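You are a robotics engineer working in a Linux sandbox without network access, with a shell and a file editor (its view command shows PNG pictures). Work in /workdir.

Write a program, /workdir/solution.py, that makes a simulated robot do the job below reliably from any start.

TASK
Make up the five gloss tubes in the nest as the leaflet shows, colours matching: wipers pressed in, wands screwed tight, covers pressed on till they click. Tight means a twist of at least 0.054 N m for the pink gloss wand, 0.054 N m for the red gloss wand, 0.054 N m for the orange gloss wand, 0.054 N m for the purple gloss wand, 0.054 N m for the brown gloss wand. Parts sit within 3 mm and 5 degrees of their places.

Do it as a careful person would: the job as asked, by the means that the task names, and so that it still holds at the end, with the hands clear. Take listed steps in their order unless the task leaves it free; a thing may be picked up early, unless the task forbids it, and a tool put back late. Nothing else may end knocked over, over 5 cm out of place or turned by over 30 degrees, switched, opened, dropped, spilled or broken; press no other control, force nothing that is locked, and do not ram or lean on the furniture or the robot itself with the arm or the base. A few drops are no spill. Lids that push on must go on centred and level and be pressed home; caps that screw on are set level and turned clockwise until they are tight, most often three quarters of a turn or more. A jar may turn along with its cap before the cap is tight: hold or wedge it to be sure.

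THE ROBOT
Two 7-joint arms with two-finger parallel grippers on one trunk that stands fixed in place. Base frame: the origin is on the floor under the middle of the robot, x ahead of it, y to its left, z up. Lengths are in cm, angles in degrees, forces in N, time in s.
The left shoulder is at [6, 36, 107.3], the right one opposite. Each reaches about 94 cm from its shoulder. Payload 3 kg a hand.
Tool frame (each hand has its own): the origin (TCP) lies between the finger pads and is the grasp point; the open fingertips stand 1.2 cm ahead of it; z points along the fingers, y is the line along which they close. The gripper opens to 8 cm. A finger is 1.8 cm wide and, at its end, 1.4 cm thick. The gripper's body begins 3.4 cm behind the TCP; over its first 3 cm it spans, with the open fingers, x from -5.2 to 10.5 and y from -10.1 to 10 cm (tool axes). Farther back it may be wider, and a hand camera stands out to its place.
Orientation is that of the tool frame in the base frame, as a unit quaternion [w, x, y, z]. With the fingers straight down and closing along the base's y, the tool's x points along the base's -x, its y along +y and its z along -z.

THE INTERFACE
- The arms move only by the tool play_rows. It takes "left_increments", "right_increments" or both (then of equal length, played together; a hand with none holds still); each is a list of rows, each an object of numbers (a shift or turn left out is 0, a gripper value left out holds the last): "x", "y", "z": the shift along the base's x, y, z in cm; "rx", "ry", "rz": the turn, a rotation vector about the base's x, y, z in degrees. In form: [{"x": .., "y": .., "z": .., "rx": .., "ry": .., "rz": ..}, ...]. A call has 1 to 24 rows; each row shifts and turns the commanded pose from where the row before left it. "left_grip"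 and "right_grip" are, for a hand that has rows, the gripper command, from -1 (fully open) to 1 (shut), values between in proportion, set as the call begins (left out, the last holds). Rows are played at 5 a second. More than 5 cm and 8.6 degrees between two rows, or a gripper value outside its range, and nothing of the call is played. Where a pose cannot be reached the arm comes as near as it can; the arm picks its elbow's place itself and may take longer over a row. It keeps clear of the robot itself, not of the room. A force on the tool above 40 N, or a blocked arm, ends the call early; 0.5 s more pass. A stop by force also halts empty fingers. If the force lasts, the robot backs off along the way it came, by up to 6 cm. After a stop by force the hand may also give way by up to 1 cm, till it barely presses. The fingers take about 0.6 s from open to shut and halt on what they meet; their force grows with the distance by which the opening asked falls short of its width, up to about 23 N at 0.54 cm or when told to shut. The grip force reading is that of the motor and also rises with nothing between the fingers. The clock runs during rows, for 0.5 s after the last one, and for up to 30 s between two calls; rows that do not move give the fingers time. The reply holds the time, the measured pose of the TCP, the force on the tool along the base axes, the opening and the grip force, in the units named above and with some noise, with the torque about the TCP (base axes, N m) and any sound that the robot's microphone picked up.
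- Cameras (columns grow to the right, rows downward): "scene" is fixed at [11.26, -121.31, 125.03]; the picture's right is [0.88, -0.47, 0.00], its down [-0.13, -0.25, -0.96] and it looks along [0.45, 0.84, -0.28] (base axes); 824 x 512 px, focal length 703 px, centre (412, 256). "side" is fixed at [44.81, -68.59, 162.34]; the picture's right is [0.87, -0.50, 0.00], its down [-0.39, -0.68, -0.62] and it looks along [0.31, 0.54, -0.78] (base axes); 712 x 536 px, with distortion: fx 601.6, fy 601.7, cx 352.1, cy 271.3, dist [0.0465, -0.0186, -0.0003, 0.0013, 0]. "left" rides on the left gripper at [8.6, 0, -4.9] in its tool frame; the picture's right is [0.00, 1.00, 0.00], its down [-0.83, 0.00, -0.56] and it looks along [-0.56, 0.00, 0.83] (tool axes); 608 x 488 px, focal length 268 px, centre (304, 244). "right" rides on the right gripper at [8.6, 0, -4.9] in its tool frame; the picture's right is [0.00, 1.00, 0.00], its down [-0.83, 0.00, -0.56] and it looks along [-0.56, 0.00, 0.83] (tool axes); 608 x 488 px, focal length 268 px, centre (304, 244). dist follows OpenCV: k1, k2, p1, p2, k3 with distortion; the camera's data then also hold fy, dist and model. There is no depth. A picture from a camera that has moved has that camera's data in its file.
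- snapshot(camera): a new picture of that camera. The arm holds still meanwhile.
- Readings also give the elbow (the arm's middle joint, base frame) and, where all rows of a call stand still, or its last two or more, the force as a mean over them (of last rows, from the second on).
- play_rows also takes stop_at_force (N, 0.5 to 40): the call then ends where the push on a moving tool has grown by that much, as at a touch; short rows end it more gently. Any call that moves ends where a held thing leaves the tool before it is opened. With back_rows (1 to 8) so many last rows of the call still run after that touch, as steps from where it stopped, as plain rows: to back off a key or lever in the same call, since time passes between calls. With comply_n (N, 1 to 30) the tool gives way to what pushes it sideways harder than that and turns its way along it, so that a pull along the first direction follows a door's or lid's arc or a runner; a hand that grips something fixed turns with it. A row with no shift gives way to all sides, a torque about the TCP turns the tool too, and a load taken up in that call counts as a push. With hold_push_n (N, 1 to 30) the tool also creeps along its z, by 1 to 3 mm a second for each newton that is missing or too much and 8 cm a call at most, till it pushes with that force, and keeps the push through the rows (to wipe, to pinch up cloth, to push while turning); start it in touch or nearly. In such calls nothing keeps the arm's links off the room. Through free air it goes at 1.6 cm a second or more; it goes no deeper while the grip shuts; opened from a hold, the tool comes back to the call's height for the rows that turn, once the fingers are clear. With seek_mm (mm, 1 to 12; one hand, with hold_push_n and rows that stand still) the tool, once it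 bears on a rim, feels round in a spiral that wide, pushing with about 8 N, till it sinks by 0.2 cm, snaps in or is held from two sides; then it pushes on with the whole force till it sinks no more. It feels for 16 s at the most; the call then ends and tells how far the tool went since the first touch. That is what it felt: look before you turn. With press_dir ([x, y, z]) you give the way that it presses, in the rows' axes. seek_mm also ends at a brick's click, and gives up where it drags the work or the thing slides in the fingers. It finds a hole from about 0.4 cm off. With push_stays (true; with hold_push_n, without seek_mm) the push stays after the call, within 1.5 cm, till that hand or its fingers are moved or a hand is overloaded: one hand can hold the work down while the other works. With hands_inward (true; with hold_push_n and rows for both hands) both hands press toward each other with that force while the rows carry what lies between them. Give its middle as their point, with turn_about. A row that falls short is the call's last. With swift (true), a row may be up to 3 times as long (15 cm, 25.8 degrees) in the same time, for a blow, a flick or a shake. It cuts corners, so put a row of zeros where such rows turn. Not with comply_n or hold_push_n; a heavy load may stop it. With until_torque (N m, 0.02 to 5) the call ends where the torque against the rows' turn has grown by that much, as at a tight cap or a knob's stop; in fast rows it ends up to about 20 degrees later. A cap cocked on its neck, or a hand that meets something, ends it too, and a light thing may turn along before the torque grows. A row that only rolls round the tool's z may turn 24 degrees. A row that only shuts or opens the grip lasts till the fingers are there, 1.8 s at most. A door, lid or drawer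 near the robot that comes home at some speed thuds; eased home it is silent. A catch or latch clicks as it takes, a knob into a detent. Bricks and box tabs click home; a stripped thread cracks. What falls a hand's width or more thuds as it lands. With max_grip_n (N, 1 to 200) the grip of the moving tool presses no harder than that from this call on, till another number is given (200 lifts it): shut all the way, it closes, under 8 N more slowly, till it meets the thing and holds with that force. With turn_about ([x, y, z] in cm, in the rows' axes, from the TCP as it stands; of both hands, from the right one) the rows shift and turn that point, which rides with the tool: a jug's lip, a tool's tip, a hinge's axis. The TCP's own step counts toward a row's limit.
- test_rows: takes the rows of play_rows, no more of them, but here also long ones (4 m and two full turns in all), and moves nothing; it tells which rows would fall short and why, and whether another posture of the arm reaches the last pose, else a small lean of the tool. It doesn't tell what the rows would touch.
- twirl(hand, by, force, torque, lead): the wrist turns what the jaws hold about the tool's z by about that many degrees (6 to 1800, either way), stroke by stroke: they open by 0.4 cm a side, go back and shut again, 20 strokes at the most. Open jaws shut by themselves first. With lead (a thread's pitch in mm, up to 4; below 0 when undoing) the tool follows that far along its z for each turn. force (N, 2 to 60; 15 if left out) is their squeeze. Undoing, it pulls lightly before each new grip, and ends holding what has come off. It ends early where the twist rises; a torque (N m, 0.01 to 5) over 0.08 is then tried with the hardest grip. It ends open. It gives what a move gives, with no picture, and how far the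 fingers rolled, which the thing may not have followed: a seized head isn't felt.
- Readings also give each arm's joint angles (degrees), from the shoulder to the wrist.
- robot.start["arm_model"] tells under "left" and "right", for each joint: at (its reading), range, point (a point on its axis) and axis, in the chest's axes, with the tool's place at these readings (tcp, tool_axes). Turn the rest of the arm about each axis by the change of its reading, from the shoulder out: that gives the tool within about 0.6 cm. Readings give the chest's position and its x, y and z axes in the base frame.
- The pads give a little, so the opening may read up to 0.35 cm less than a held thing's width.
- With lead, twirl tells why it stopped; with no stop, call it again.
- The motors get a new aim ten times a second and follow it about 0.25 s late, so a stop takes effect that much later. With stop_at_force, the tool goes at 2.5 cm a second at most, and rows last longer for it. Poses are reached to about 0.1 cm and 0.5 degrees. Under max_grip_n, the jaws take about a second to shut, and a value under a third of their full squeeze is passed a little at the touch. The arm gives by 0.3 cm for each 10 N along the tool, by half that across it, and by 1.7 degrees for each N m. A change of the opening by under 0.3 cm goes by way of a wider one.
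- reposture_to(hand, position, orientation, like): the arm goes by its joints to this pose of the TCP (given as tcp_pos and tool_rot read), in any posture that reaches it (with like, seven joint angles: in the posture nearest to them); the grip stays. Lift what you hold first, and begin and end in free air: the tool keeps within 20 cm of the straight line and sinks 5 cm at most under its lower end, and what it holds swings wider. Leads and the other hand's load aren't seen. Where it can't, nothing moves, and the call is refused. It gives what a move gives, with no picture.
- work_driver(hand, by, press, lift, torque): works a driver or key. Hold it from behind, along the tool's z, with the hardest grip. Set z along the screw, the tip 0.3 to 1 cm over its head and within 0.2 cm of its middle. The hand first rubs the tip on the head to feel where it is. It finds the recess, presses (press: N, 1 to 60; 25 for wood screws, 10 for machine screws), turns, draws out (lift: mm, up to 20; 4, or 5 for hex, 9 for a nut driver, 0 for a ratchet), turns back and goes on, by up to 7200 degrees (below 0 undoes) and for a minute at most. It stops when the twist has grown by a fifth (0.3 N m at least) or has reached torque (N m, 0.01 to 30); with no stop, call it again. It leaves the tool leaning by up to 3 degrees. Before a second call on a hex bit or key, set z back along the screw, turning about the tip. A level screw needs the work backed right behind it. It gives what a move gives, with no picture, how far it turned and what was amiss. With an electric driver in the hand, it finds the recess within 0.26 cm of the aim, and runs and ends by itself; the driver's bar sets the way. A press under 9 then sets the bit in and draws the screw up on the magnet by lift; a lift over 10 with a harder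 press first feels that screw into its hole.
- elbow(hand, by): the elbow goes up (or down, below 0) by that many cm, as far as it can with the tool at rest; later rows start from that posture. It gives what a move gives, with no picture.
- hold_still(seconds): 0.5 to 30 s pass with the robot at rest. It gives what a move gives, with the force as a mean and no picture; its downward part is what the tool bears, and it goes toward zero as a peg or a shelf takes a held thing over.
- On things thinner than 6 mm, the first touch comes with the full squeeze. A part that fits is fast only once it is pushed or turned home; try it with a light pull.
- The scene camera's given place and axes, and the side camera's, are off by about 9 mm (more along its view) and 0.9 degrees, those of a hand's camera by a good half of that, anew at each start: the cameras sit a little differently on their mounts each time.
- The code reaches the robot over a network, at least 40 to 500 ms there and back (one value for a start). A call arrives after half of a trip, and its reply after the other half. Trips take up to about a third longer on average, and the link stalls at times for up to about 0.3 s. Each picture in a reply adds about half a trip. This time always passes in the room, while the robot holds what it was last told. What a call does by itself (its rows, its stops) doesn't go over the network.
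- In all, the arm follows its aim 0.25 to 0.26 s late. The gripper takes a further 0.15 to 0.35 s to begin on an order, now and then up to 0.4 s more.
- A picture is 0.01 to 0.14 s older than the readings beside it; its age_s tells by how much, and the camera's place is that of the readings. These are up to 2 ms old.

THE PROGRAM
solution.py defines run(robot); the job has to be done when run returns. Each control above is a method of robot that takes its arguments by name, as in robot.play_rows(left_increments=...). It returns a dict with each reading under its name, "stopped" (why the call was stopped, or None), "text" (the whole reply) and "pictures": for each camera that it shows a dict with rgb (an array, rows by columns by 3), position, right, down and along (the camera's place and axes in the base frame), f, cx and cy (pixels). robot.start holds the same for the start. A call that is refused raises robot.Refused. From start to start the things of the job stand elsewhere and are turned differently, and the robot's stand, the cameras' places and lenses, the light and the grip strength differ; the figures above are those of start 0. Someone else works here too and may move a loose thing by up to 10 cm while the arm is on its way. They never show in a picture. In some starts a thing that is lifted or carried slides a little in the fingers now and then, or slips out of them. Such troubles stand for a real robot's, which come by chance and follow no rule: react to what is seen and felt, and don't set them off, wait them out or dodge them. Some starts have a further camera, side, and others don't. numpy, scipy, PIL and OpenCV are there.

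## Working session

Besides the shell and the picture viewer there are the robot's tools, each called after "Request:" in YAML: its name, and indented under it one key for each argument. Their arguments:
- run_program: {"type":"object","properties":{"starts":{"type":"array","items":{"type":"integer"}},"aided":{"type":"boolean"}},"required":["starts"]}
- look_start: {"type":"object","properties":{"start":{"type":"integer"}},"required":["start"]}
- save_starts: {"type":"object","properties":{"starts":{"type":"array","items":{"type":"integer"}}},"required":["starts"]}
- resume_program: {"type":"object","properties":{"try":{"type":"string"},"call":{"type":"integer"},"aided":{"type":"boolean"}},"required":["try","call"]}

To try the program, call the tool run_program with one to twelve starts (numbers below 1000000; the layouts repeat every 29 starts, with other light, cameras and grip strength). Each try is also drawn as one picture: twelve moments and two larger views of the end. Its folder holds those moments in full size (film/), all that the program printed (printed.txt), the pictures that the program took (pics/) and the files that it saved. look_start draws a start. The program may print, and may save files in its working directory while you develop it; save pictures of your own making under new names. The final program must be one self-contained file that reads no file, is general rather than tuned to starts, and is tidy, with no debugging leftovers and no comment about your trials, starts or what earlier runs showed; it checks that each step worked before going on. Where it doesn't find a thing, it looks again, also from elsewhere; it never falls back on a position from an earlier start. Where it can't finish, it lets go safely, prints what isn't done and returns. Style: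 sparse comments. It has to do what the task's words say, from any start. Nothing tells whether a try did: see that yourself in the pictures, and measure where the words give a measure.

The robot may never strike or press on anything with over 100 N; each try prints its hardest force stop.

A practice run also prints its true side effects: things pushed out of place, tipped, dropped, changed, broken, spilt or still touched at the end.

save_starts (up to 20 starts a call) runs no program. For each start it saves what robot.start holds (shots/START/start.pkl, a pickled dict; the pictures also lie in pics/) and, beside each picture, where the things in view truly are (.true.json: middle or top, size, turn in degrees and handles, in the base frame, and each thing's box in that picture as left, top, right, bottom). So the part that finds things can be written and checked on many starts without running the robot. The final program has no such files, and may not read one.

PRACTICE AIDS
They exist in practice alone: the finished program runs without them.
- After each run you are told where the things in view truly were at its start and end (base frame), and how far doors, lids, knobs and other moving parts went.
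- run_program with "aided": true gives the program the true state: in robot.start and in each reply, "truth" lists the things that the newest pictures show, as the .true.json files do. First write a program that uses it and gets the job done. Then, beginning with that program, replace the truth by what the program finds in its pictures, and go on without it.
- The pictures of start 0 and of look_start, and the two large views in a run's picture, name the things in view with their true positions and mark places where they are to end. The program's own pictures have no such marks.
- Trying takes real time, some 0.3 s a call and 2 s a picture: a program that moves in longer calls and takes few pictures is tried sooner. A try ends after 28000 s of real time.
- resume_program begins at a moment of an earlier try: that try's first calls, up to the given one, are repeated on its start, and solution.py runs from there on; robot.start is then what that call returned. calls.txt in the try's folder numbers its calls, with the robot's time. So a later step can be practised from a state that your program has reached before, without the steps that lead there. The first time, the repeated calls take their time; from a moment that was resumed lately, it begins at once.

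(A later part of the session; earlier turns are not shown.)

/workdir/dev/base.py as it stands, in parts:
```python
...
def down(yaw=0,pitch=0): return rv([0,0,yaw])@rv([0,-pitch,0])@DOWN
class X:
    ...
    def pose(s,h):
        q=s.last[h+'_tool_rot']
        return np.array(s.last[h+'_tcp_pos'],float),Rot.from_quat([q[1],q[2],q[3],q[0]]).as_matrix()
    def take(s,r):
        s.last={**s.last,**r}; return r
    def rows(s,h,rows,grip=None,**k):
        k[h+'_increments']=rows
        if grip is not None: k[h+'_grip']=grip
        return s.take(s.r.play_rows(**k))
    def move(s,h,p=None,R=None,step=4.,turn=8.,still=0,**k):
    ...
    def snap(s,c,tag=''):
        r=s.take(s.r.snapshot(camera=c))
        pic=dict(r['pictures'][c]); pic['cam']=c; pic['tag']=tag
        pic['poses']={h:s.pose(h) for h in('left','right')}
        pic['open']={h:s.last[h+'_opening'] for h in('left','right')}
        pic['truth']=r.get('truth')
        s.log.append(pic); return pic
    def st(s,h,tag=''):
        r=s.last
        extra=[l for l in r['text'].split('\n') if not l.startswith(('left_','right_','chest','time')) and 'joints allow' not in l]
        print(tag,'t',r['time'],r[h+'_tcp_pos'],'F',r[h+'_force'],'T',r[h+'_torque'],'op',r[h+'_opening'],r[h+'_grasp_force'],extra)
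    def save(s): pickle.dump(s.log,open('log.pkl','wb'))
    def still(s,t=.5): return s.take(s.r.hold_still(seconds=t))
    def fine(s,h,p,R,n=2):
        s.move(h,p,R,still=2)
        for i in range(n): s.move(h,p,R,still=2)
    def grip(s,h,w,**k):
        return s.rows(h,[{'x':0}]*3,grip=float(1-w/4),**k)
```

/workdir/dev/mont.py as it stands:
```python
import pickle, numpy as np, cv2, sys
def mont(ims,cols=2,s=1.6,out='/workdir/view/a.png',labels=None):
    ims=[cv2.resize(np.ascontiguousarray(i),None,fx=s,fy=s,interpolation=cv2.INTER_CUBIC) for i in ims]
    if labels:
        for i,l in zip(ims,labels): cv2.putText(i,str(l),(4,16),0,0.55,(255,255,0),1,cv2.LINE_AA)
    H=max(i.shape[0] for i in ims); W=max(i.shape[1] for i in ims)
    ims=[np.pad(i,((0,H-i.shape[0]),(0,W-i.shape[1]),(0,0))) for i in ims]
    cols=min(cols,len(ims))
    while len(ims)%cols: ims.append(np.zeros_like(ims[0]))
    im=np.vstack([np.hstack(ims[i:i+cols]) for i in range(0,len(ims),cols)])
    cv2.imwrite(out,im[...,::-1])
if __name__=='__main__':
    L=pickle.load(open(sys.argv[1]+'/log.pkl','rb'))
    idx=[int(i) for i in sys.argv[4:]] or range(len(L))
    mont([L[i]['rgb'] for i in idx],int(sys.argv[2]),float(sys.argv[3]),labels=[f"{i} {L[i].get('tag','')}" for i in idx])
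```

Request:
resume_program:
  try: "runs/006_start0"
  call: 115
  aided: true

```text
start 0: the program ran to its end; ended at 250 s after 36 calls; force stops 0; side effects: gloss wand pink is still touched; picture: runs/007_start0/film.png
truly, at the start (base frame, cm): pink gloss tube middle [64.0, 2.5, 79.6], turned 45.0 degrees; red gloss tube middle [58.9, 27.1, 78.7], turned 9.0 degrees; orange gloss tube middle [52.2, -19.1, 78.7], turned -18.0 degrees; purple gloss tube middle [55.9, -3.7, 79.6], turned -119.0 degrees; brown gloss tube middle [58.2, -12.0, 79.6], turned 124.0 degrees; wiper middle [60.5, 18.5, 77.7], turned 90.0 degrees; pink gloss wand middle [75.5, -32.5, 80.2], turned 90.0 degrees; pink cover middle [90.2, -42.2, 76.1], turned -86.0 degrees; wiper middle [65.5, 18.5, 77.7], turned 90.0 degrees; red gloss wand middle [60.5, -32.5, 80.2], turned 90.0 degrees; red cover middle [83.2, -10.9, 77.6], turned -103.0 degrees; wiper middle [70.5, 18.5, 77.7], turned 90.0 degrees; orange gloss wand middle [80.5, -32.5, 80.2], turned 90.0 degrees; orange cover middle [65.4, -36.3, 77.6], turned -59.0 degrees; wiper middle [75.5, 18.5, 77.7], turned 90.0 degrees; purple gloss wand middle [65.5, -32.5, 80.2], turned 90.0 degrees
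truly, at the end (base frame, cm): pink gloss tube middle [72.5, -0.9, 80.4], turned 89.0 degrees; red gloss tube middle [58.9, 27.1, 78.7], turned 9.0 degrees; orange gloss tube middle [52.2, -19.1, 78.7], turned -18.0 degrees; purple gloss tube middle [55.9, -3.7, 79.6], turned -119.0 degrees; brown gloss tube middle [58.2, -12.0, 79.6], turned 124.0 degrees; wiper middle [60.5, 18.5, 77.7], turned 90.0 degrees; pink gloss wand middle [72.5, -0.9, 81.7], turned -100.0 degrees; pink cover middle [90.2, -42.2, 76.1], turned -86.0 degrees; wiper middle [65.5, 18.5, 77.7], turned 90.0 degrees; red gloss wand middle [60.5, -32.5, 80.2], turned 90.0 degrees; red cover middle [83.2, -10.9, 77.6], turned -103.0 degrees; wiper middle [72.5, -0.9, 83.7], turned 91.0 degrees; orange gloss wand middle [80.5, -32.5, 80.2], turned 90.0 degrees; orange cover middle [65.4, -36.3, 77.6], turned -59.0 degrees; wiper middle [75.5, 18.5, 77.7], turned 90.0 degrees; purple gloss wand middle [65.5, -32.5, 80.2], turned 90.0 degrees
2.44, 83.43] F [-0.7, 0.0, 0.3] T [-0.01, 0.01, 0.0] op 1.78 22.4 []
 t 210.6 [72.56, -0.95, 91.68] F [-0.5, 0.6, 0.0] T [-0.04, -0.04, 0.01] op 1.78 22.8 ['taken']
in t 215.4 [72.54, -0.99, 85.64] F [-0.4, 0.3, -1.1] T [0.03, -0.03, 0.0] op 1.78 23.0 []
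0 t 218.0 [72.54, -0.98, 85.59] F [0.1, 0.0, -0.5] T [0.02, 0.01, 0.02] op 1.78 22.7 []
1 t 219.8 [72.56, -0.99, 85.47] F [-0.2, -0.2, 0.3] T [0.01, -0.03, 0.0] op 1.78 23.4 []
2 t 221.5 [72.57, -0.97, 85.37] F [-0.1, -0.4, 0.4] T [-0.01, 0.02, 0.03] op 1.78 23.1 []
3 t 223.4 [72.57, -0.99, 85.29] F [-0.3, 0.0, 0.1] T [-0.02, 0.01, 0.0] op 1.78 23.6 []
4 t 225.2 [72.56, -0.97, 85.17] F [-0.5, -0.2, -0.8] T [-0.03, -0.02, -0.03] op 1.78 22.7 []
5 t 227.1 [72.57, -0.93, 85.03] F [-0.2, -0.6, 0.4] T [0.01, -0.01, -0.01] op 1.78 23.0 []
6 t 229.0 [72.57, -0.93, 85.02] F [-0.4, -1.3, 1.5] T [0.01, 0.02, 0.01] op 1.78 23.2 []
7 t 230.8 [72.58, -0.92, 85.01] F [-0.6, -0.7, 4.1] T [0.02, 0.05, 0.0] op 1.78 22.7 []
0 t 233.4 [72.6, -0.92, 85.0] F [0.3, -0.3, 4.5] T [0.02, 0.03, 0.0] op 1.78 22.7 []
[([72.5, -0.9, 80.4], 90.0, 0), ([72.5, -0.9, 81.8], -10.0, 0)]
1 t 235.4 [72.61, -0.93, 84.99] F [-0.9, -1.1, 3.9] T [-0.02, 0.01, 0.02] op 1.78 22.7 []
[([72.6, -0.9, 80.4], 90.0, 0), ([72.6, -0.9, 81.8], -20.0, 0)]
2 t 237.2 [72.61, -0.93, 84.99] F [0.1, -1.8, 3.4] T [-0.01, 0.06, 0.0] op 1.78 23.0 []
[([72.6, -0.9, 80.4], 90.0, 0), ([72.6, -0.9, 81.8], -30.0, 0)]
3 t 239.0 [72.59, -0.93, 84.98] F [0.7, -1.3, 1.7] T [-0.06, 0.02, 0.06] op 1.78 23.0 []
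[([72.6, -0.9, 80.4], 90.0, 0), ([72.6, -0.9, 81.8], -40.0, 0)]
4 t 240.8 [72.57, -0.95, 84.99] F [0.6, -1.3, 2.7] T [-0.05, -0.05, 0.01] op 1.78 22.8 []
[([72.5, -0.9, 80.4], 89.0, 0), ([72.5, -0.9, 81.8], -50.0, 0)]
5 t 242.6 [72.56, -0.95, 84.98] F [0.3, -1.0, 3.4] T [-0.06, 0.0, -0.02] op 1.78 22.7 []
[([72.5, -0.9, 80.4], 89.0, 0), ([72.5, -0.9, 81.8], -60.0, 0)]
6 t 244.3 [72.56, -0.96, 84.97] F [0.7, -1.0, 3.5] T [-0.01, 0.01, 0.01] op 1.78 22.9 []
[([72.5, -0.9, 80.4], 89.0, 0), ([72.5, -0.9, 81.8], -70.0, 0)]
7 t 246.2 [72.56, -0.96, 84.97] F [0.4, -1.0, 3.4] T [-0.01, 0.0, 0.02] op 1.78 23.1 []
[([72.5, -0.9, 80.4], 89.0, 0), ([72.5, -0.9, 81.7], -80.0, 0)]
8 t 247.9 [72.53, -0.96, 84.96] F [0.1, -1.1, 2.2] T [-0.01, -0.02, 0.0] op 1.78 22.9 []
[([72.5, -0.9, 80.4], 89.0, 0), ([72.5, -0.9, 81.7], -90.0, 0)]
9 t 249.7 [72.52, -0.95, 84.95] F [-0.1, -1.8, 2.3] T [-0.04, -0.05, 0.02] op 1.78 23.4 []
[([72.5, -0.9, 80.4], 89.0, 0), ([72.5, -0.9, 81.7], -100.0, 0)]
```

```bash
cd /workdir; tail -1 runs/007_start0/calls.txt
cat dev/base.py > solution.py; cat >> solution.py <<'E'
def run(robot):
    x=X(robot); h='right'
    tr=lambda: print([(t['centre'],t['yaw'],t['tilt']) for t in x.last['truth'] if t['name'] in('pink gloss wand','pink gloss tube')])
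    for i in range(3):
        x.take(robot.twirl(hand=h,by=900,force=15,torque=0.08,lead=2.5)); x.st(h,'twirl'); print(x.last[h+'_tool_rot']); x.snap(h); tr()
    x.grip(h,0,max_grip_n=4)
    for i in range(8):
        x.rows(h,[{'rz':-2}]);x.still(3); x.st(h,str(i)); tr()
    x.save()
E
```

```text
151 249.7 s play_rows
```

Request:
resume_program:
  try: "runs/007_start0"
  call: 151
  aided: true

```text
start 0: the program ran to its end; ended at 378 s after 23 calls; force stops 0; side effects: gloss wand pink is still touched; picture: runs/008_start0/film.png
truly, at the start (base frame, cm): pink gloss tube middle [64.0, 2.5, 79.6], turned 45.0 degrees; red gloss tube middle [58.9, 27.1, 78.7], turned 9.0 degrees; orange gloss tube middle [52.2, -19.1, 78.7], turned -18.0 degrees; purple gloss tube middle [55.9, -3.7, 79.6], turned -119.0 degrees; brown gloss tube middle [58.2, -12.0, 79.6], turned 124.0 degrees; wiper middle [60.5, 18.5, 77.7], turned 90.0 degrees; pink gloss wand middle [75.5, -32.5, 80.2], turned 90.0 degrees; pink cover middle [90.2, -42.2, 76.1], turned -86.0 degrees; wiper middle [65.5, 18.5, 77.7], turned 90.0 degrees; red gloss wand middle [60.5, -32.5, 80.2], turned 90.0 degrees; red cover middle [83.2, -10.9, 77.6], turned -103.0 degrees; wiper middle [70.5, 18.5, 77.7], turned 90.0 degrees; orange gloss wand middle [80.5, -32.5, 80.2], turned 90.0 degrees; orange cover middle [65.4, -36.3, 77.6], turned -59.0 degrees; wiper middle [75.5, 18.5, 77.7], turned 90.0 degrees; purple gloss wand middle [65.5, -32.5, 80.2], turned 90.0 degrees
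truly, at the end (base frame, cm): pink gloss tube middle [72.6, -1.0, 80.4], turned 88.0 degrees; red gloss tube middle [58.9, 27.1, 78.7], turned 9.0 degrees; orange gloss tube middle [52.2, -19.1, 78.7], turned -18.0 degrees; purple gloss tube middle [55.9, -3.7, 79.6], turned -119.0 degrees; brown gloss tube middle [58.2, -12.0, 79.6], turned 124.0 degrees; wiper middle [60.5, 18.5, 77.7], turned 90.0 degrees; pink gloss wand middle [72.6, -1.0, 81.2], turned -26.0 degrees; pink cover middle [90.2, -42.2, 76.1], turned -86.0 degrees; wiper middle [65.5, 18.5, 77.7], turned 90.0 degrees; red gloss wand middle [60.5, -32.5, 80.2], turned 90.0 degrees; red cover middle [83.2, -10.9, 77.6], turned -103.0 degrees; wiper middle [72.6, -1.0, 83.7], turned 89.0 degrees; orange gloss wand middle [80.5, -32.5, 80.2], turned 90.0 degrees; orange cover middle [65.4, -36.3, 77.6], turned -59.0 degrees; wiper middle [75.5, 18.5, 77.7], turned 90.0 degrees; purple gloss wand middle [65.5, -32.5, 80.2], turned 90.0 degrees
twirl t 305.0 [72.49, -1.05, 84.58] F [0.0, 0.2, -0.2] T [0.03, 0.0, -0.02] op 2.89 0.0 ['fingers rolled: 611.0', 'strokes: 6', 'stopped: the twist at the wrist rose to the torque asked for']
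[0.0, -0.412, 0.911, 0.004]
[([72.5, -1.0, 80.4], 91.0, 0), ([72.5, -1.0, 81.2], -23.0, 0)]
twirl t 318.3 [72.49, -1.07, 84.58] F [-0.8, 0.2, 0.3] T [0.01, 0.02, 0.02] op 2.9 0.1 ['fingers rolled: 3.0', 'strokes: 2', 'stopped: the twist at the wrist rose to the torque asked for']
[0.001, -0.317, 0.948, 0.004]
[([72.6, -1.0, 80.4], 90.0, 0), ([72.6, -1.0, 81.2], -24.0, 0)]
twirl t 331.8 [72.44, -1.08, 84.58] F [0.7, 0.5, 0.0] T [-0.01, 0.02, -0.02] op 2.84 0.1 ['fingers rolled: 9.0', 'strokes: 2', 'stopped: the twist at the wrist rose to the torque asked for']
[0.002, -0.151, 0.988, 0.005]
[([72.5, -1.0, 80.4], 89.0, 0), ([72.5, -1.0, 81.2], -25.0, 0)]
0 t 341.2 [72.44, -1.06, 84.58] F [0.2, 0.3, -0.6] T [-0.01, 0.01, 0.05] op 1.77 4.4 []
[([72.6, -1.0, 80.4], 88.0, 0), ([72.6, -1.0, 81.2], -27.0, 0)]
1 t 346.4 [72.42, -1.07, 84.58] F [0.1, 0.3, -0.1] T [-0.03, -0.03, 0.1] op 1.83 5.0 []
[([72.6, -1.0, 80.4], 87.0, 0), ([72.6, -1.0, 81.2], -27.0, 0)]
2 t 351.6 [72.42, -1.06, 84.58] F [0.7, -0.4, 0.6] T [0.0, -0.01, 0.03] op 1.83 5.1 []
[([72.6, -1.0, 80.4], 88.0, 0), ([72.6, -1.0, 81.2], -27.0, 0)]
3 t 356.8 [72.41, -1.05, 84.58] F [0.5, 0.6, 0.2] T [0.0, 0.0, 0.03] op 1.8 5.3 []
[([72.6, -1.0, 80.4], 88.0, 0), ([72.6, -1.0, 81.2], -27.0, 0)]
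4 t 362.0 [72.41, -1.04, 84.56] F [1.0, -0.2, 2.5] T [-0.06, -0.02, 0.0] op 1.81 5.3 []
[([72.6, -1.0, 80.4], 88.0, 0), ([72.6, -1.0, 81.2], -27.0, 0)]
5 t 367.1 [72.41, -1.04, 84.56] F [-0.6, 0.4, -0.7] T [-0.03, 0.01, 0.04] op 1.81 5.7 []
[([72.6, -1.0, 80.4], 88.0, 0), ([72.6, -1.0, 81.2], -27.0, 0)]
6 t 372.4 [72.42, -1.07, 84.57] F [-0.6, 1.5, 0.3] T [0.03, 0.0, -0.01] op 1.81 5.9 []
[([72.6, -1.0, 80.4], 88.0, 1), ([72.6, -1.0, 81.2], -26.0, 1)]
7 t 377.7 [72.41, -1.05, 84.57] F [0.5, 0.4, -0.5] T [0.0, 0.01, 0.0] op 1.81 5.3 []
[([72.6, -1.0, 80.4], 88.0, 1), ([72.6, -1.0, 81.2], -26.0, 0)]
```

```bash
cd /workdir; head -9 runs/008_start0/printed.txt
```

```text
twirl t 305.0 [72.49, -1.05, 84.58] F [0.0, 0.2, -0.2] T [0.03, 0.0, -0.02] op 2.89 0.0 ['fingers rolled: 611.0', 'strokes: 6', 'stopped: the twist at the wrist rose to the torque asked for']
[0.0, -0.412, 0.911, 0.004]
[([72.5, -1.0, 80.4], 91.0, 0), ([72.5, -1.0, 81.2], -23.0, 0)]
twirl t 318.3 [72.49, -1.07, 84.58] F [-0.8, 0.2, 0.3] T [0.01, 0.02, 0.02] op 2.9 0.1 ['fingers rolled: 3.0', 'strokes: 2', 'stopped: the twist at the wrist rose to the torque asked for']
[0.001, -0.317, 0.948, 0.004]
[([72.6, -1.0, 80.4], 90.0, 0), ([72.6, -1.0, 81.2], -24.0, 0)]
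twirl t 331.8 [72.44, -1.08, 84.58] F [0.7, 0.5, 0.0] T [-0.01, 0.02, -0.02] op 2.84 0.1 ['fingers rolled: 9.0', 'strokes: 2', 'stopped: the twist at the wrist rose to the torque asked for']
[0.002, -0.151, 0.988, 0.005]
[([72.5, -1.0, 80.4], 89.0, 0), ([72.5, -1.0, 81.2], -25.0, 0)]
```

```bash
cd /workdir; sed -n 150,156p runs/008_start0/calls.txt
cat dev/base.py > solution.py; cat >> solution.py <<'E'
def run(robot):
    x=X(robot); h='right'
    def tr():
        T=[];hd=x.last.get('heard')
        for k in range(10):
            x.rows(h,[{'x':0}]);T.append(x.last[h+'_torque'][2])
        R=x.pose(h)[1]
        print(round(np.degrees(np.arctan2(-R[1,0],-R[0,0])),1),round(np.mean(T),3),x.last[h+'_tcp_pos'][2],[t['yaw'] for t in x.last['truth'] if t['name'] in('pink gloss wand','pink gloss tube')],hd)
    x.grip(h,0,max_grip_n=200); tr()
    for i in range(22):
        x.rows(h,[{'rz':-1.5 if i<6 else -5}]); tr()
    x.save()
E
```

```text
150 247.9 s play_rows
151 249.7 s play_rows
152 305.0 s twirl
153 305.5 s snapshot
154 318.3 s twirl
155 318.8 s snapshot
156 331.8 s twirl
```

Request:
resume_program:
  try: "runs/008_start0"
  call: 153
  aided: true

```text
start 0: the program ran to its end; ended at 609 s after 253 calls; force stops 0; side effects: gloss wand pink is still touched; picture: runs/009_start0/film.png
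truly, at the start (base frame, cm): pink gloss tube middle [64.0, 2.5, 79.6], turned 45.0 degrees; red gloss tube middle [58.9, 27.1, 78.7], turned 9.0 degrees; orange gloss tube middle [52.2, -19.1, 78.7], turned -18.0 degrees; purple gloss tube middle [55.9, -3.7, 79.6], turned -119.0 degrees; brown gloss tube middle [58.2, -12.0, 79.6], turned 124.0 degrees; wiper middle [60.5, 18.5, 77.7], turned 90.0 degrees; pink gloss wand middle [75.5, -32.5, 80.2], turned 90.0 degrees; pink cover middle [90.2, -42.2, 76.1], turned -86.0 degrees; wiper middle [65.5, 18.5, 77.7], turned 90.0 degrees; red gloss wand middle [60.5, -32.5, 80.2], turned 90.0 degrees; red cover middle [83.2, -10.9, 77.6], turned -103.0 degrees; wiper middle [70.5, 18.5, 77.7], turned 90.0 degrees; orange gloss wand middle [80.5, -32.5, 80.2], turned 90.0 degrees; orange cover middle [65.4, -36.3, 77.6], turned -59.0 degrees; wiper middle [75.5, 18.5, 77.7], turned 90.0 degrees; purple gloss wand middle [65.5, -32.5, 80.2], turned 90.0 degrees
truly, at the end (base frame, cm): pink gloss tube middle [72.6, -1.1, 80.4], turned 87.0 degrees; red gloss tube middle [58.9, 27.1, 78.7], turned 9.0 degrees; orange gloss tube middle [52.2, -19.1, 78.7], turned -18.0 degrees; purple gloss tube middle [55.9, -3.7, 79.6], turned -119.0 degrees; brown gloss tube middle [58.2, -12.0, 79.6], turned 124.0 degrees; wiper middle [60.5, 18.5, 77.7], turned 90.0 degrees; pink gloss wand middle [72.6, -1.1, 81.2], turned -27.0 degrees; pink cover middle [90.2, -42.2, 76.1], turned -86.0 degrees; wiper middle [65.5, 18.5, 77.7], turned 90.0 degrees; red gloss wand middle [60.5, -32.5, 80.2], turned 90.0 degrees; red cover middle [83.2, -10.9, 77.6], turned -103.0 degrees; orange gloss wand middle [80.5, -32.5, 80.2], turned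 90.0 degrees; orange cover middle [65.4, -36.3, 77.6], turned -59.0 degrees; wiper middle [75.5, 18.5, 77.7], turned 90.0 degrees; purple gloss wand middle [65.5, -32.5, 80.2], turned 90.0 degrees; purple cover middle [65.8, -45.7, 77.6], turned 106.0 degrees
48.6 0.008 84.59 [91.0, -23.0] None
47.1 0.005 84.59 [89.0, -25.0] None
45.5 0.015 84.59 [88.0, -27.0] None
44.2 0.262 84.59 [87.0, -28.0] None
43.1 0.222 84.59 [87.0, -27.0] None
41.5 0.207 84.59 [87.0, -27.0] None
39.8 0.176 84.59 [87.0, -27.0] None
34.8 0.128 84.6 [87.0, -27.0] None
29.7 0.117 84.61 [87.0, -27.0] None
24.5 0.064 84.61 [87.0, -27.0] None
19.6 0.123 84.6 [87.0, -27.0] None
14.9 0.223 84.61 [87.0, -28.0] None
9.8 0.162 84.59 [87.0, -27.0] None
4.7 0.147 84.59 [87.0, -27.0] None
-0.5 0.107 84.59 [87.0, -27.0] None
-5.6 0.062 84.59 [87.0, -27.0] None
-10.2 0.065 84.59 [87.0, -27.0] None
-15.2 0.226 84.59 [87.0, -28.0] None
-20.2 0.177 84.59 [87.0, -27.0] None
-25.2 0.136 84.59 [87.0, -27.0] None
-30.3 0.104 84.59 [87.0, -27.0] None
-35.2 0.058 84.59 [87.0, -27.0] None
-40.2 0.097 84.6 [87.0, -27.0] None
```

```bash
cd /workdir
cat dev/base.py > solution.py; cat >> solution.py <<'E'
def run(robot):
    x=X(robot); h='right'
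    N=np.array([72.55,-.96,0]); W=np.array([65.45,-36.3,0])
    x.move(h,N+[0,0,92]); x.move(h,N+[0,0,92],down(0)); x.grip(h,6); x.fine(h,N+[0,0,85],down(0)); x.snap(h,'wand')
    x.move(h,N+[0,0,92],down(0)); x.move(h,W+[0,0,92],down(90)); x.grip(h,4); x.fine(h,W+[0,0,84],down(90)); x.snap(h,'cov')
    x.fine(h,W+[0,0,79.0],down(90)); x.snap(h,'cov'); x.grip(h,0); x.st(h,'grip')
    x.move(h,W+[0,0,92],down(90)); x.snap(h,'lift')
    x.move(h,N+[0,0,92],down(0)); x.fine(h,N+[0,0,88.5],down(0)); x.snap(h,'above')
    for i in range(30):
        x.rows(h,[{'z':-.15}]+[{'x':0}]*3); x.st(h,str(i))
        if x.last[h+'_force'][2]>20: break
    x.snap(h,'pressed'); x.grip(h,5); x.snap(h,'open'); x.move(h,N+[0,0,92],down(0)); x.snap(h,'up')
    x.save()
E
```

```text
(no output)
```

Request:
resume_program:
  try: "runs/008_start0"
  call: 153
  aided: true

```text
start 0: the program ran to its end; ended at 398 s after 55 calls; force stops 0; side effects: none; picture: runs/010_start0/film.png
truly, at the start (base frame, cm): pink gloss tube middle [64.0, 2.5, 79.6], turned 45.0 degrees; red gloss tube middle [58.9, 27.1, 78.7], turned 9.0 degrees; orange gloss tube middle [52.2, -19.1, 78.7], turned -18.0 degrees; purple gloss tube middle [55.9, -3.7, 79.6], turned -119.0 degrees; brown gloss tube middle [58.2, -12.0, 79.6], turned 124.0 degrees; wiper middle [60.5, 18.5, 77.7], turned 90.0 degrees; pink gloss wand middle [75.5, -32.5, 80.2], turned 90.0 degrees; pink cover middle [90.2, -42.2, 76.1], turned -86.0 degrees; wiper middle [65.5, 18.5, 77.7], turned 90.0 degrees; red gloss wand middle [60.5, -32.5, 80.2], turned 90.0 degrees; red cover middle [83.2, -10.9, 77.6], turned -103.0 degrees; wiper middle [70.5, 18.5, 77.7], turned 90.0 degrees; orange gloss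 wand middle [80.5, -32.5, 80.2], turned 90.0 degrees; orange cover middle [65.4, -36.3, 77.6], turned -59.0 degrees; wiper middle [75.5, 18.5, 77.7], turned 90.0 degrees; purple gloss wand middle [65.5, -32.5, 80.2], turned 90.0 degrees
truly, at the end (base frame, cm): pink gloss tube middle [72.6, -0.9, 80.4], turned 90.0 degrees; red gloss tube middle [58.9, 27.1, 78.7], turned 9.0 degrees; orange gloss tube middle [52.2, -19.1, 78.7], turned -18.0 degrees; purple gloss tube middle [55.9, -3.7, 79.6], turned -119.0 degrees; brown gloss tube middle [58.2, -12.0, 79.6], turned 124.0 degrees; wiper middle [60.5, 18.5, 77.7], turned 90.0 degrees; pink gloss wand middle [72.6, -0.9, 81.2], turned -24.0 degrees; pink cover middle [90.2, -42.2, 76.1], turned -86.0 degrees; wiper middle [65.5, 18.5, 77.7], turned 90.0 degrees; red gloss wand middle [60.5, -32.5, 80.2], turned 90.0 degrees; red cover middle [83.2, -10.9, 77.6], turned -103.0 degrees; orange gloss wand middle [80.5, -32.5, 80.2], turned 90.0 degrees; orange cover middle [72.6, -0.9, 84.6], turned -148.0 degrees; wiper middle [75.5, 18.5, 77.7], turned 90.0 degrees; purple gloss wand middle [65.4, -32.5, 80.2], turned 89.0 degrees; purple cover middle [65.8, -45.7, 77.6], turned 106.0 degrees
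grip t 337.3 [65.62, -36.29, 79.43] F [3.2, 0.4, 22.2] T [0.86, 0.17, -0.1] op 2.11 22.7 []
0 t 350.4 [72.58, -1.01, 88.37] F [-0.8, 0.3, 0.3] T [-0.02, 0.02, 0.02] op 2.11 23.4 []
1 t 352.1 [72.56, -1.02, 88.18] F [1.0, 0.7, 0.1] T [0.02, 0.0, -0.03] op 2.11 22.9 []
2 t 353.9 [72.47, -0.97, 88.09] F [0.0, 0.2, 0.3] T [0.03, -0.01, -0.01] op 2.11 22.9 []
3 t 355.6 [72.48, -0.96, 87.93] F [-0.3, 0.0, -0.1] T [0.04, 0.03, 0.02] op 2.11 23.4 []
4 t 357.4 [72.47, -0.96, 87.74] F [-0.6, 0.3, -1.0] T [0.0, 0.03, 0.0] op 2.11 23.2 []
5 t 359.2 [72.5, -0.97, 87.61] F [-0.2, -0.3, 0.0] T [0.0, -0.01, 0.02] op 2.11 23.0 []
6 t 361.0 [72.5, -0.97, 87.47] F [-0.2, 0.9, -0.1] T [0.0, -0.01, -0.03] op 2.11 23.2 []
7 t 362.8 [72.49, -0.97, 87.31] F [-0.1, 0.4, 0.9] T [-0.01, 0.02, 0.04] op 2.11 23.4 []
8 t 364.5 [72.5, -0.95, 87.14] F [0.2, -1.0, -0.6] T [-0.02, 0.0, 0.02] op 2.11 23.0 []
9 t 366.3 [72.48, -0.94, 87.04] F [-0.2, -1.2, 0.1] T [-0.01, -0.02, -0.02] op 2.11 23.2 []
10 t 368.1 [72.49, -0.96, 86.89] F [-0.6, 0.0, -0.3] T [-0.01, -0.01, 0.01] op 2.11 22.9 []
11 t 369.9 [72.5, -0.96, 86.71] F [-0.2, -0.3, 0.6] T [-0.03, 0.03, -0.03] op 2.11 22.7 []
12 t 371.7 [72.5, -0.95, 86.56] F [0.5, -0.1, 0.4] T [0.02, -0.01, 0.0] op 2.11 23.2 []
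13 t 373.4 [72.49, -0.95, 86.45] F [0.1, 0.0, 0.8] T [-0.02, 0.03, -0.01] op 2.11 23.3 []
14 t 375.2 [72.5, -0.96, 86.29] F [-0.2, -0.1, 0.5] T [-0.01, 0.02, -0.01] op 2.11 23.6 []
15 t 376.9 [72.53, -0.95, 86.28] F [-0.6, -0.6, 4.4] T [-0.05, 0.03, 0.01] op 2.11 22.8 []
16 t 378.7 [72.56, -0.94, 86.28] F [-0.9, -1.1, 5.5] T [-0.06, 0.04, -0.03] op 2.11 23.2 []
17 t 380.5 [72.61, -0.94, 86.28] F [-1.0, -1.5, 8.6] T [-0.12, 0.09, 0.0] op 2.11 22.7 []
18 t 382.3 [72.62, -0.94, 86.26] F [-1.4, -1.5, 10.2] T [-0.13, 0.1, -0.03] op 2.11 23.5 []
19 t 384.2 [72.6, -0.95, 86.26] F [-0.7, -1.4, 11.1] T [-0.18, 0.04, 0.0] op 2.11 22.9 []
20 t 385.9 [72.61, -0.94, 86.25] F [-0.9, -1.9, 13.9] T [-0.19, 0.12, -0.01] op 2.11 23.5 []
21 t 387.8 [72.64, -0.94, 86.24] F [-3.3, -2.2, 16.8] T [-0.17, 0.07, 0.02] op 2.11 23.3 []
22 t 389.5 [72.67, -0.93, 86.24] F [-3.0, -0.7, 18.7] T [-0.19, 0.11, -0.01] op 2.11 23.2 []
23 t 391.3 [72.71, -0.92, 86.24] F [-3.1, -1.7, 20.4] T [-0.21, 0.11, 0.01] op 2.11 23.2 []
```

```bash
cd /workdir; head -12 runs/010_start0/printed.txt | cut -c1-100; python3 - <<'E'
import sys,pickle; sys.path.insert(0,'dev')
from mont import mont
L=pickle.load(open('runs/007_start0/log.pkl','rb'))+pickle.load(open('runs/010_start0/log.pkl','rb'))
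mont([p['rgb'][200:460,210:390] for p in L],6,1.9,labels=[p['tag'] for p in L])
E
```

```text
grip t 337.3 [65.62, -36.29, 79.43] F [3.2, 0.4, 22.2] T [0.86, 0.17, -0.1] op 2.11 22.7 []
0 t 350.4 [72.58, -1.01, 88.37] F [-0.8, 0.3, 0.3] T [-0.02, 0.02, 0.02] op 2.11 23.4 []
1 t 352.1 [72.56, -1.02, 88.18] F [1.0, 0.7, 0.1] T [0.02, 0.0, -0.03] op 2.11 22.9 []
2 t 353.9 [72.47, -0.97, 88.09] F [0.0, 0.2, 0.3] T [0.03, -0.01, -0.01] op 2.11 22.9 []
3 t 355.6 [72.48, -0.96, 87.93] F [-0.3, 0.0, -0.1] T [0.04, 0.03, 0.02] op 2.11 23.4 []
4 t 357.4 [72.47, -0.96, 87.74] F [-0.6, 0.3, -1.0] T [0.0, 0.03, 0.0] op 2.11 23.2 []
5 t 359.2 [72.5, -0.97, 87.61] F [-0.2, -0.3, 0.0] T [0.0, -0.01, 0.02] op 2.11 23.0 []
6 t 361.0 [72.5, -0.97, 87.47] F [-0.2, 0.9, -0.1] T [0.0, -0.01, -0.03] op 2.11 23.2 []
7 t 362.8 [72.49, -0.97, 87.31] F [-0.1, 0.4, 0.9] T [-0.01, 0.02, 0.04] op 2.11 23.4 []
8 t 364.5 [72.5, -0.95, 87.14] F [0.2, -1.0, -0.6] T [-0.02, 0.0, 0.02] op 2.11 23.0 []
9 t 366.3 [72.48, -0.94, 87.04] F [-0.2, -1.2, 0.1] T [-0.01, -0.02, -0.02] op 2.11 23.2 []
10 t 368.1 [72.49, -0.96, 86.89] F [-0.6, 0.0, -0.3] T [-0.01, -0.01, 0.01] op 2.11 22.9 []
```

View /workdir/view/a.png

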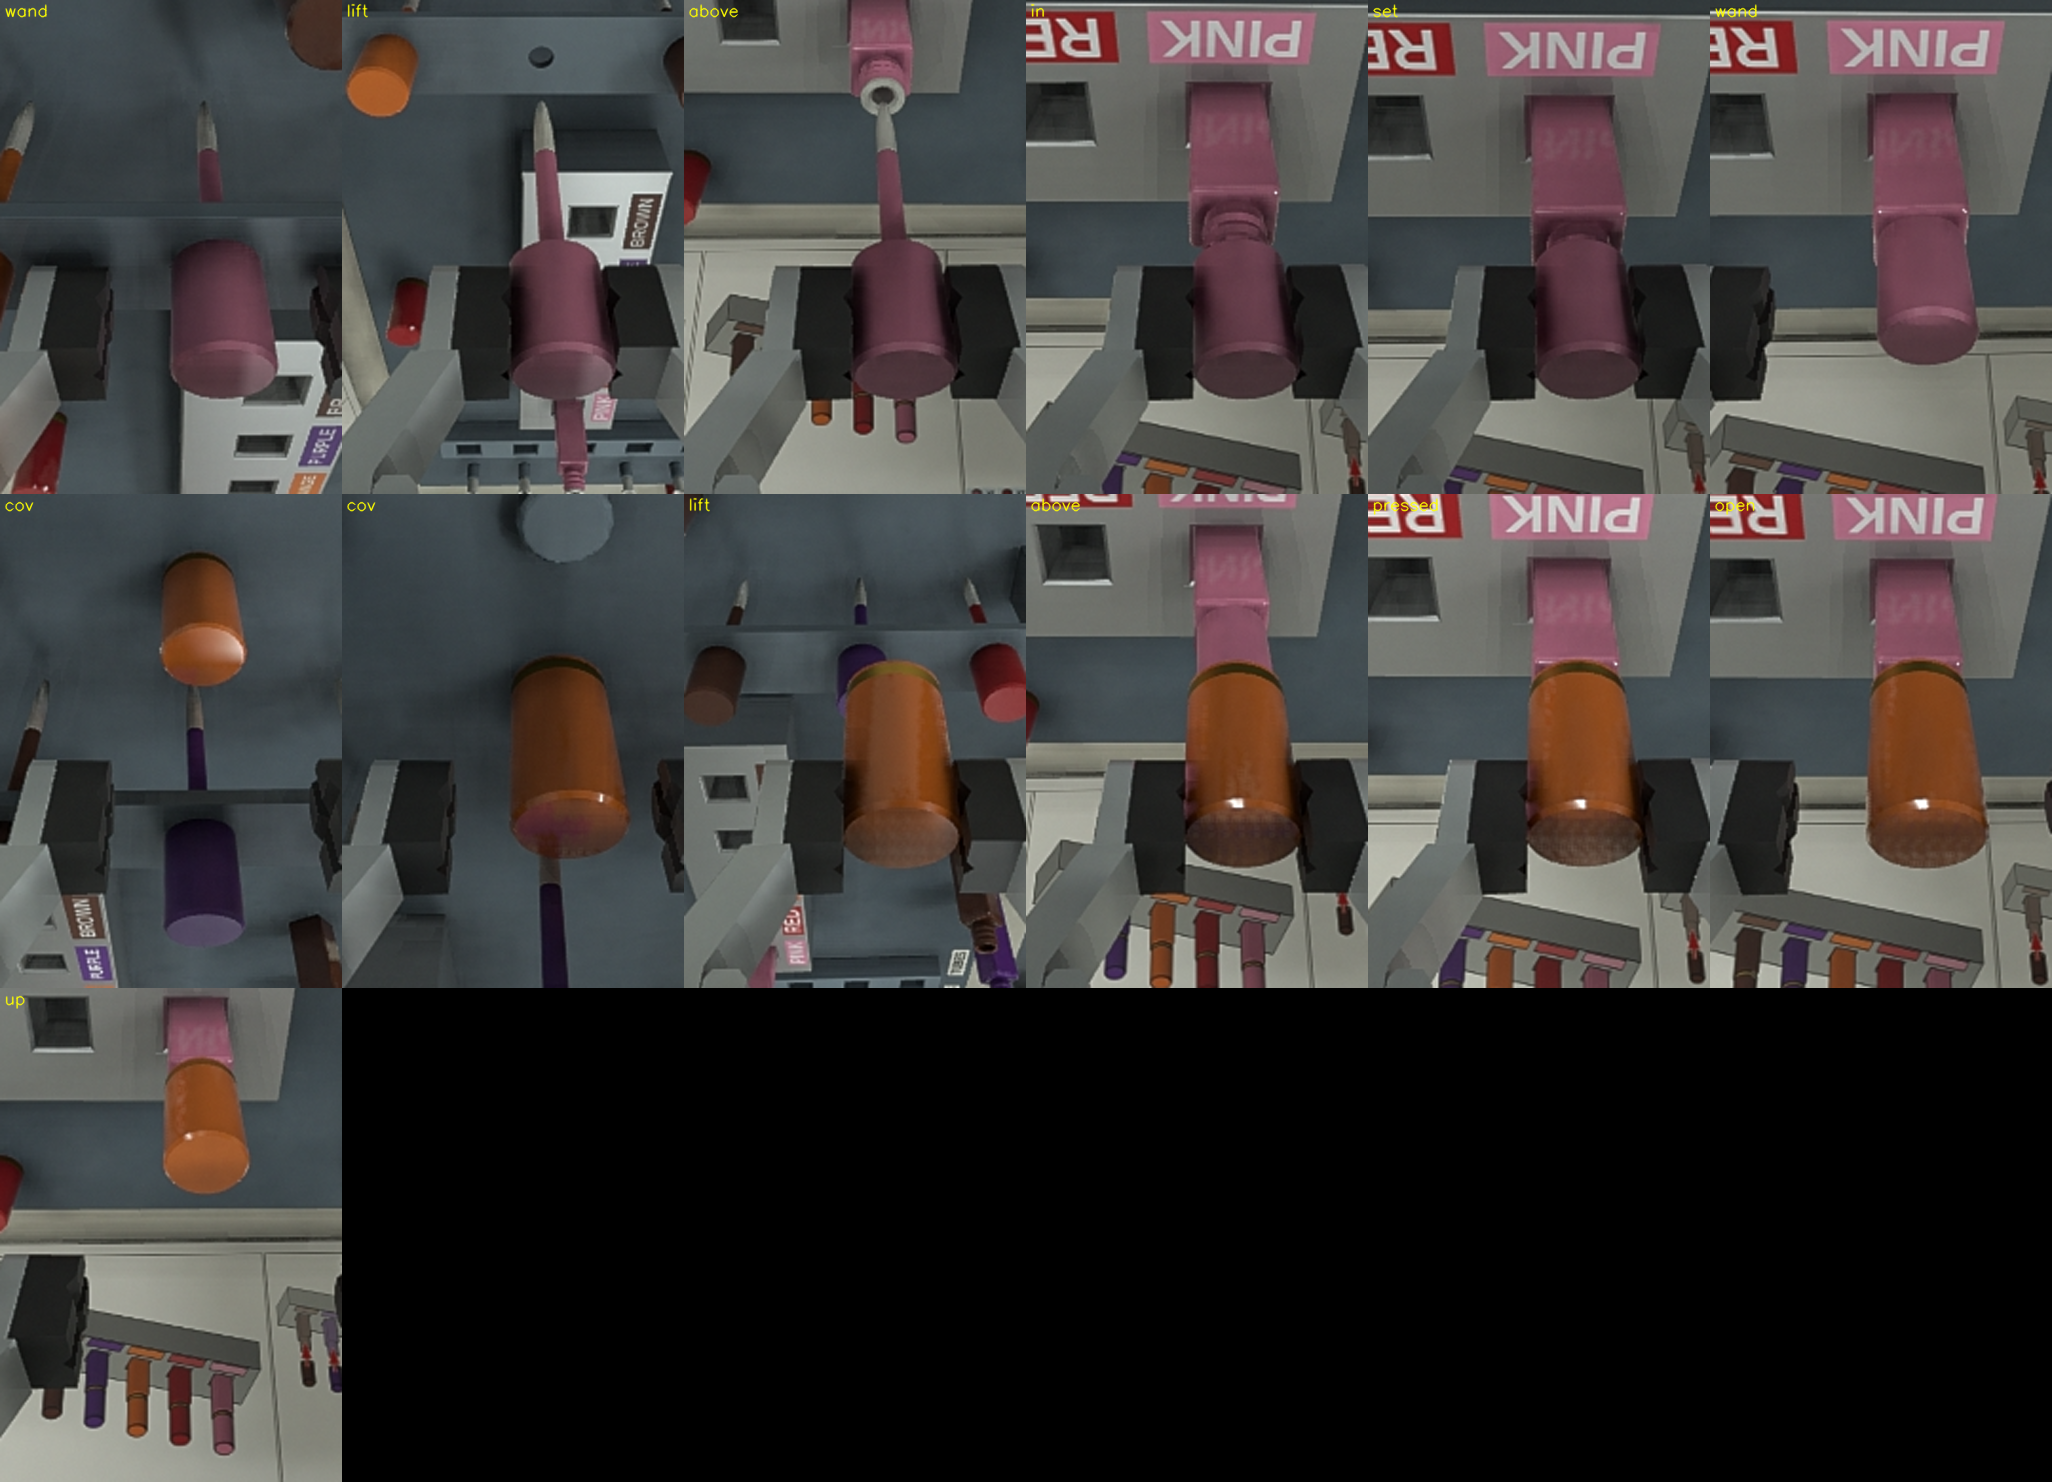

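```bash
cd /workdir; cat > dev/wire.py <<'E'
import pickle, numpy as np, cv2, sys, itertools
sys.path.insert(0,'/workdir/dev')
from mont import mont
L=pickle.load(open('/workdir/dev/cal0.pkl','rb'))
O=np.array([70.55,-10.93,75.87])
def pr(p,P):
    q=(np.array(P,float)+O-p['o'])@p['C']; return q[...,:2]/q[...,2:]*p['f']+[p['cx']-.5,p['cy']-.5],q[...,2]
def line(im,p,a,b,s,c=(0,255,0)):
    u,z=pr(p,np.linspace(a,b,30));u=((u[z>2]+.5)*s-.5)
    if len(u)>1: cv2.polylines(im,[np.clip(u,-9999,9999).round().astype('i4')],False,c,1,cv2.LINE_AA)
def box(im,p,lo,hi,s):
    V=list(itertools.product(*zip(lo,hi)))
    for a,b in itertools.combinations(V,2):
        if sum(x!=y for x,y in zip(a,b))==1: line(im,p,a,b,s)
def tri(*obs):
    A=np.zeros((3,3));b=np.zeros(3);rs=[]
    for i,u,v in obs:
        p=L[i];d=p['C']@[(u-p['cx']+.5)/p['f'],(v-p['cy']+.5)/p['f'],1];d/=np.linalg.norm(d);M=np.eye(3)-np.outer(d,d);A+=M;b+=M@p['o'];rs.append((M,p['o']))
    X=np.linalg.solve(A,b);return np.round(X-O,2),round(max(np.linalg.norm(M@(X-o)) for M,o in rs),2)
def onz(i,u,v,z):
    p=L[i];d=p['C']@[(u-p['cx']+.5)/p['f'],(v-p['cy']+.5)/p['f'],1];o=p['o']-O;return np.round(o+d*(z-o[2])/d[2],2)
if __name__=='__main__':
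    ims=[];s=1.7;idx=[int(a) for a in sys.argv[1:]]
    for i in idx:
        p=L[i];im=cv2.resize(p['rgb'],None,fx=s,fy=s,interpolation=cv2.INTER_CUBIC)
        exec(open('/workdir/dev/wire_model.py').read())
        ims.append(im)
    mont(ims,2,1,labels=idx)
E
cat > dev/wire_model.py <<'E'
box(im,p,(-12.5,-23.1,0),(12.5,-19.9,6),s)
box(im,p,(-12.5,19.8,0),(12.5,23.2,1.2),s)
E
python3 dev/wire.py 1 10 12 21
```

```text
(no output)
```

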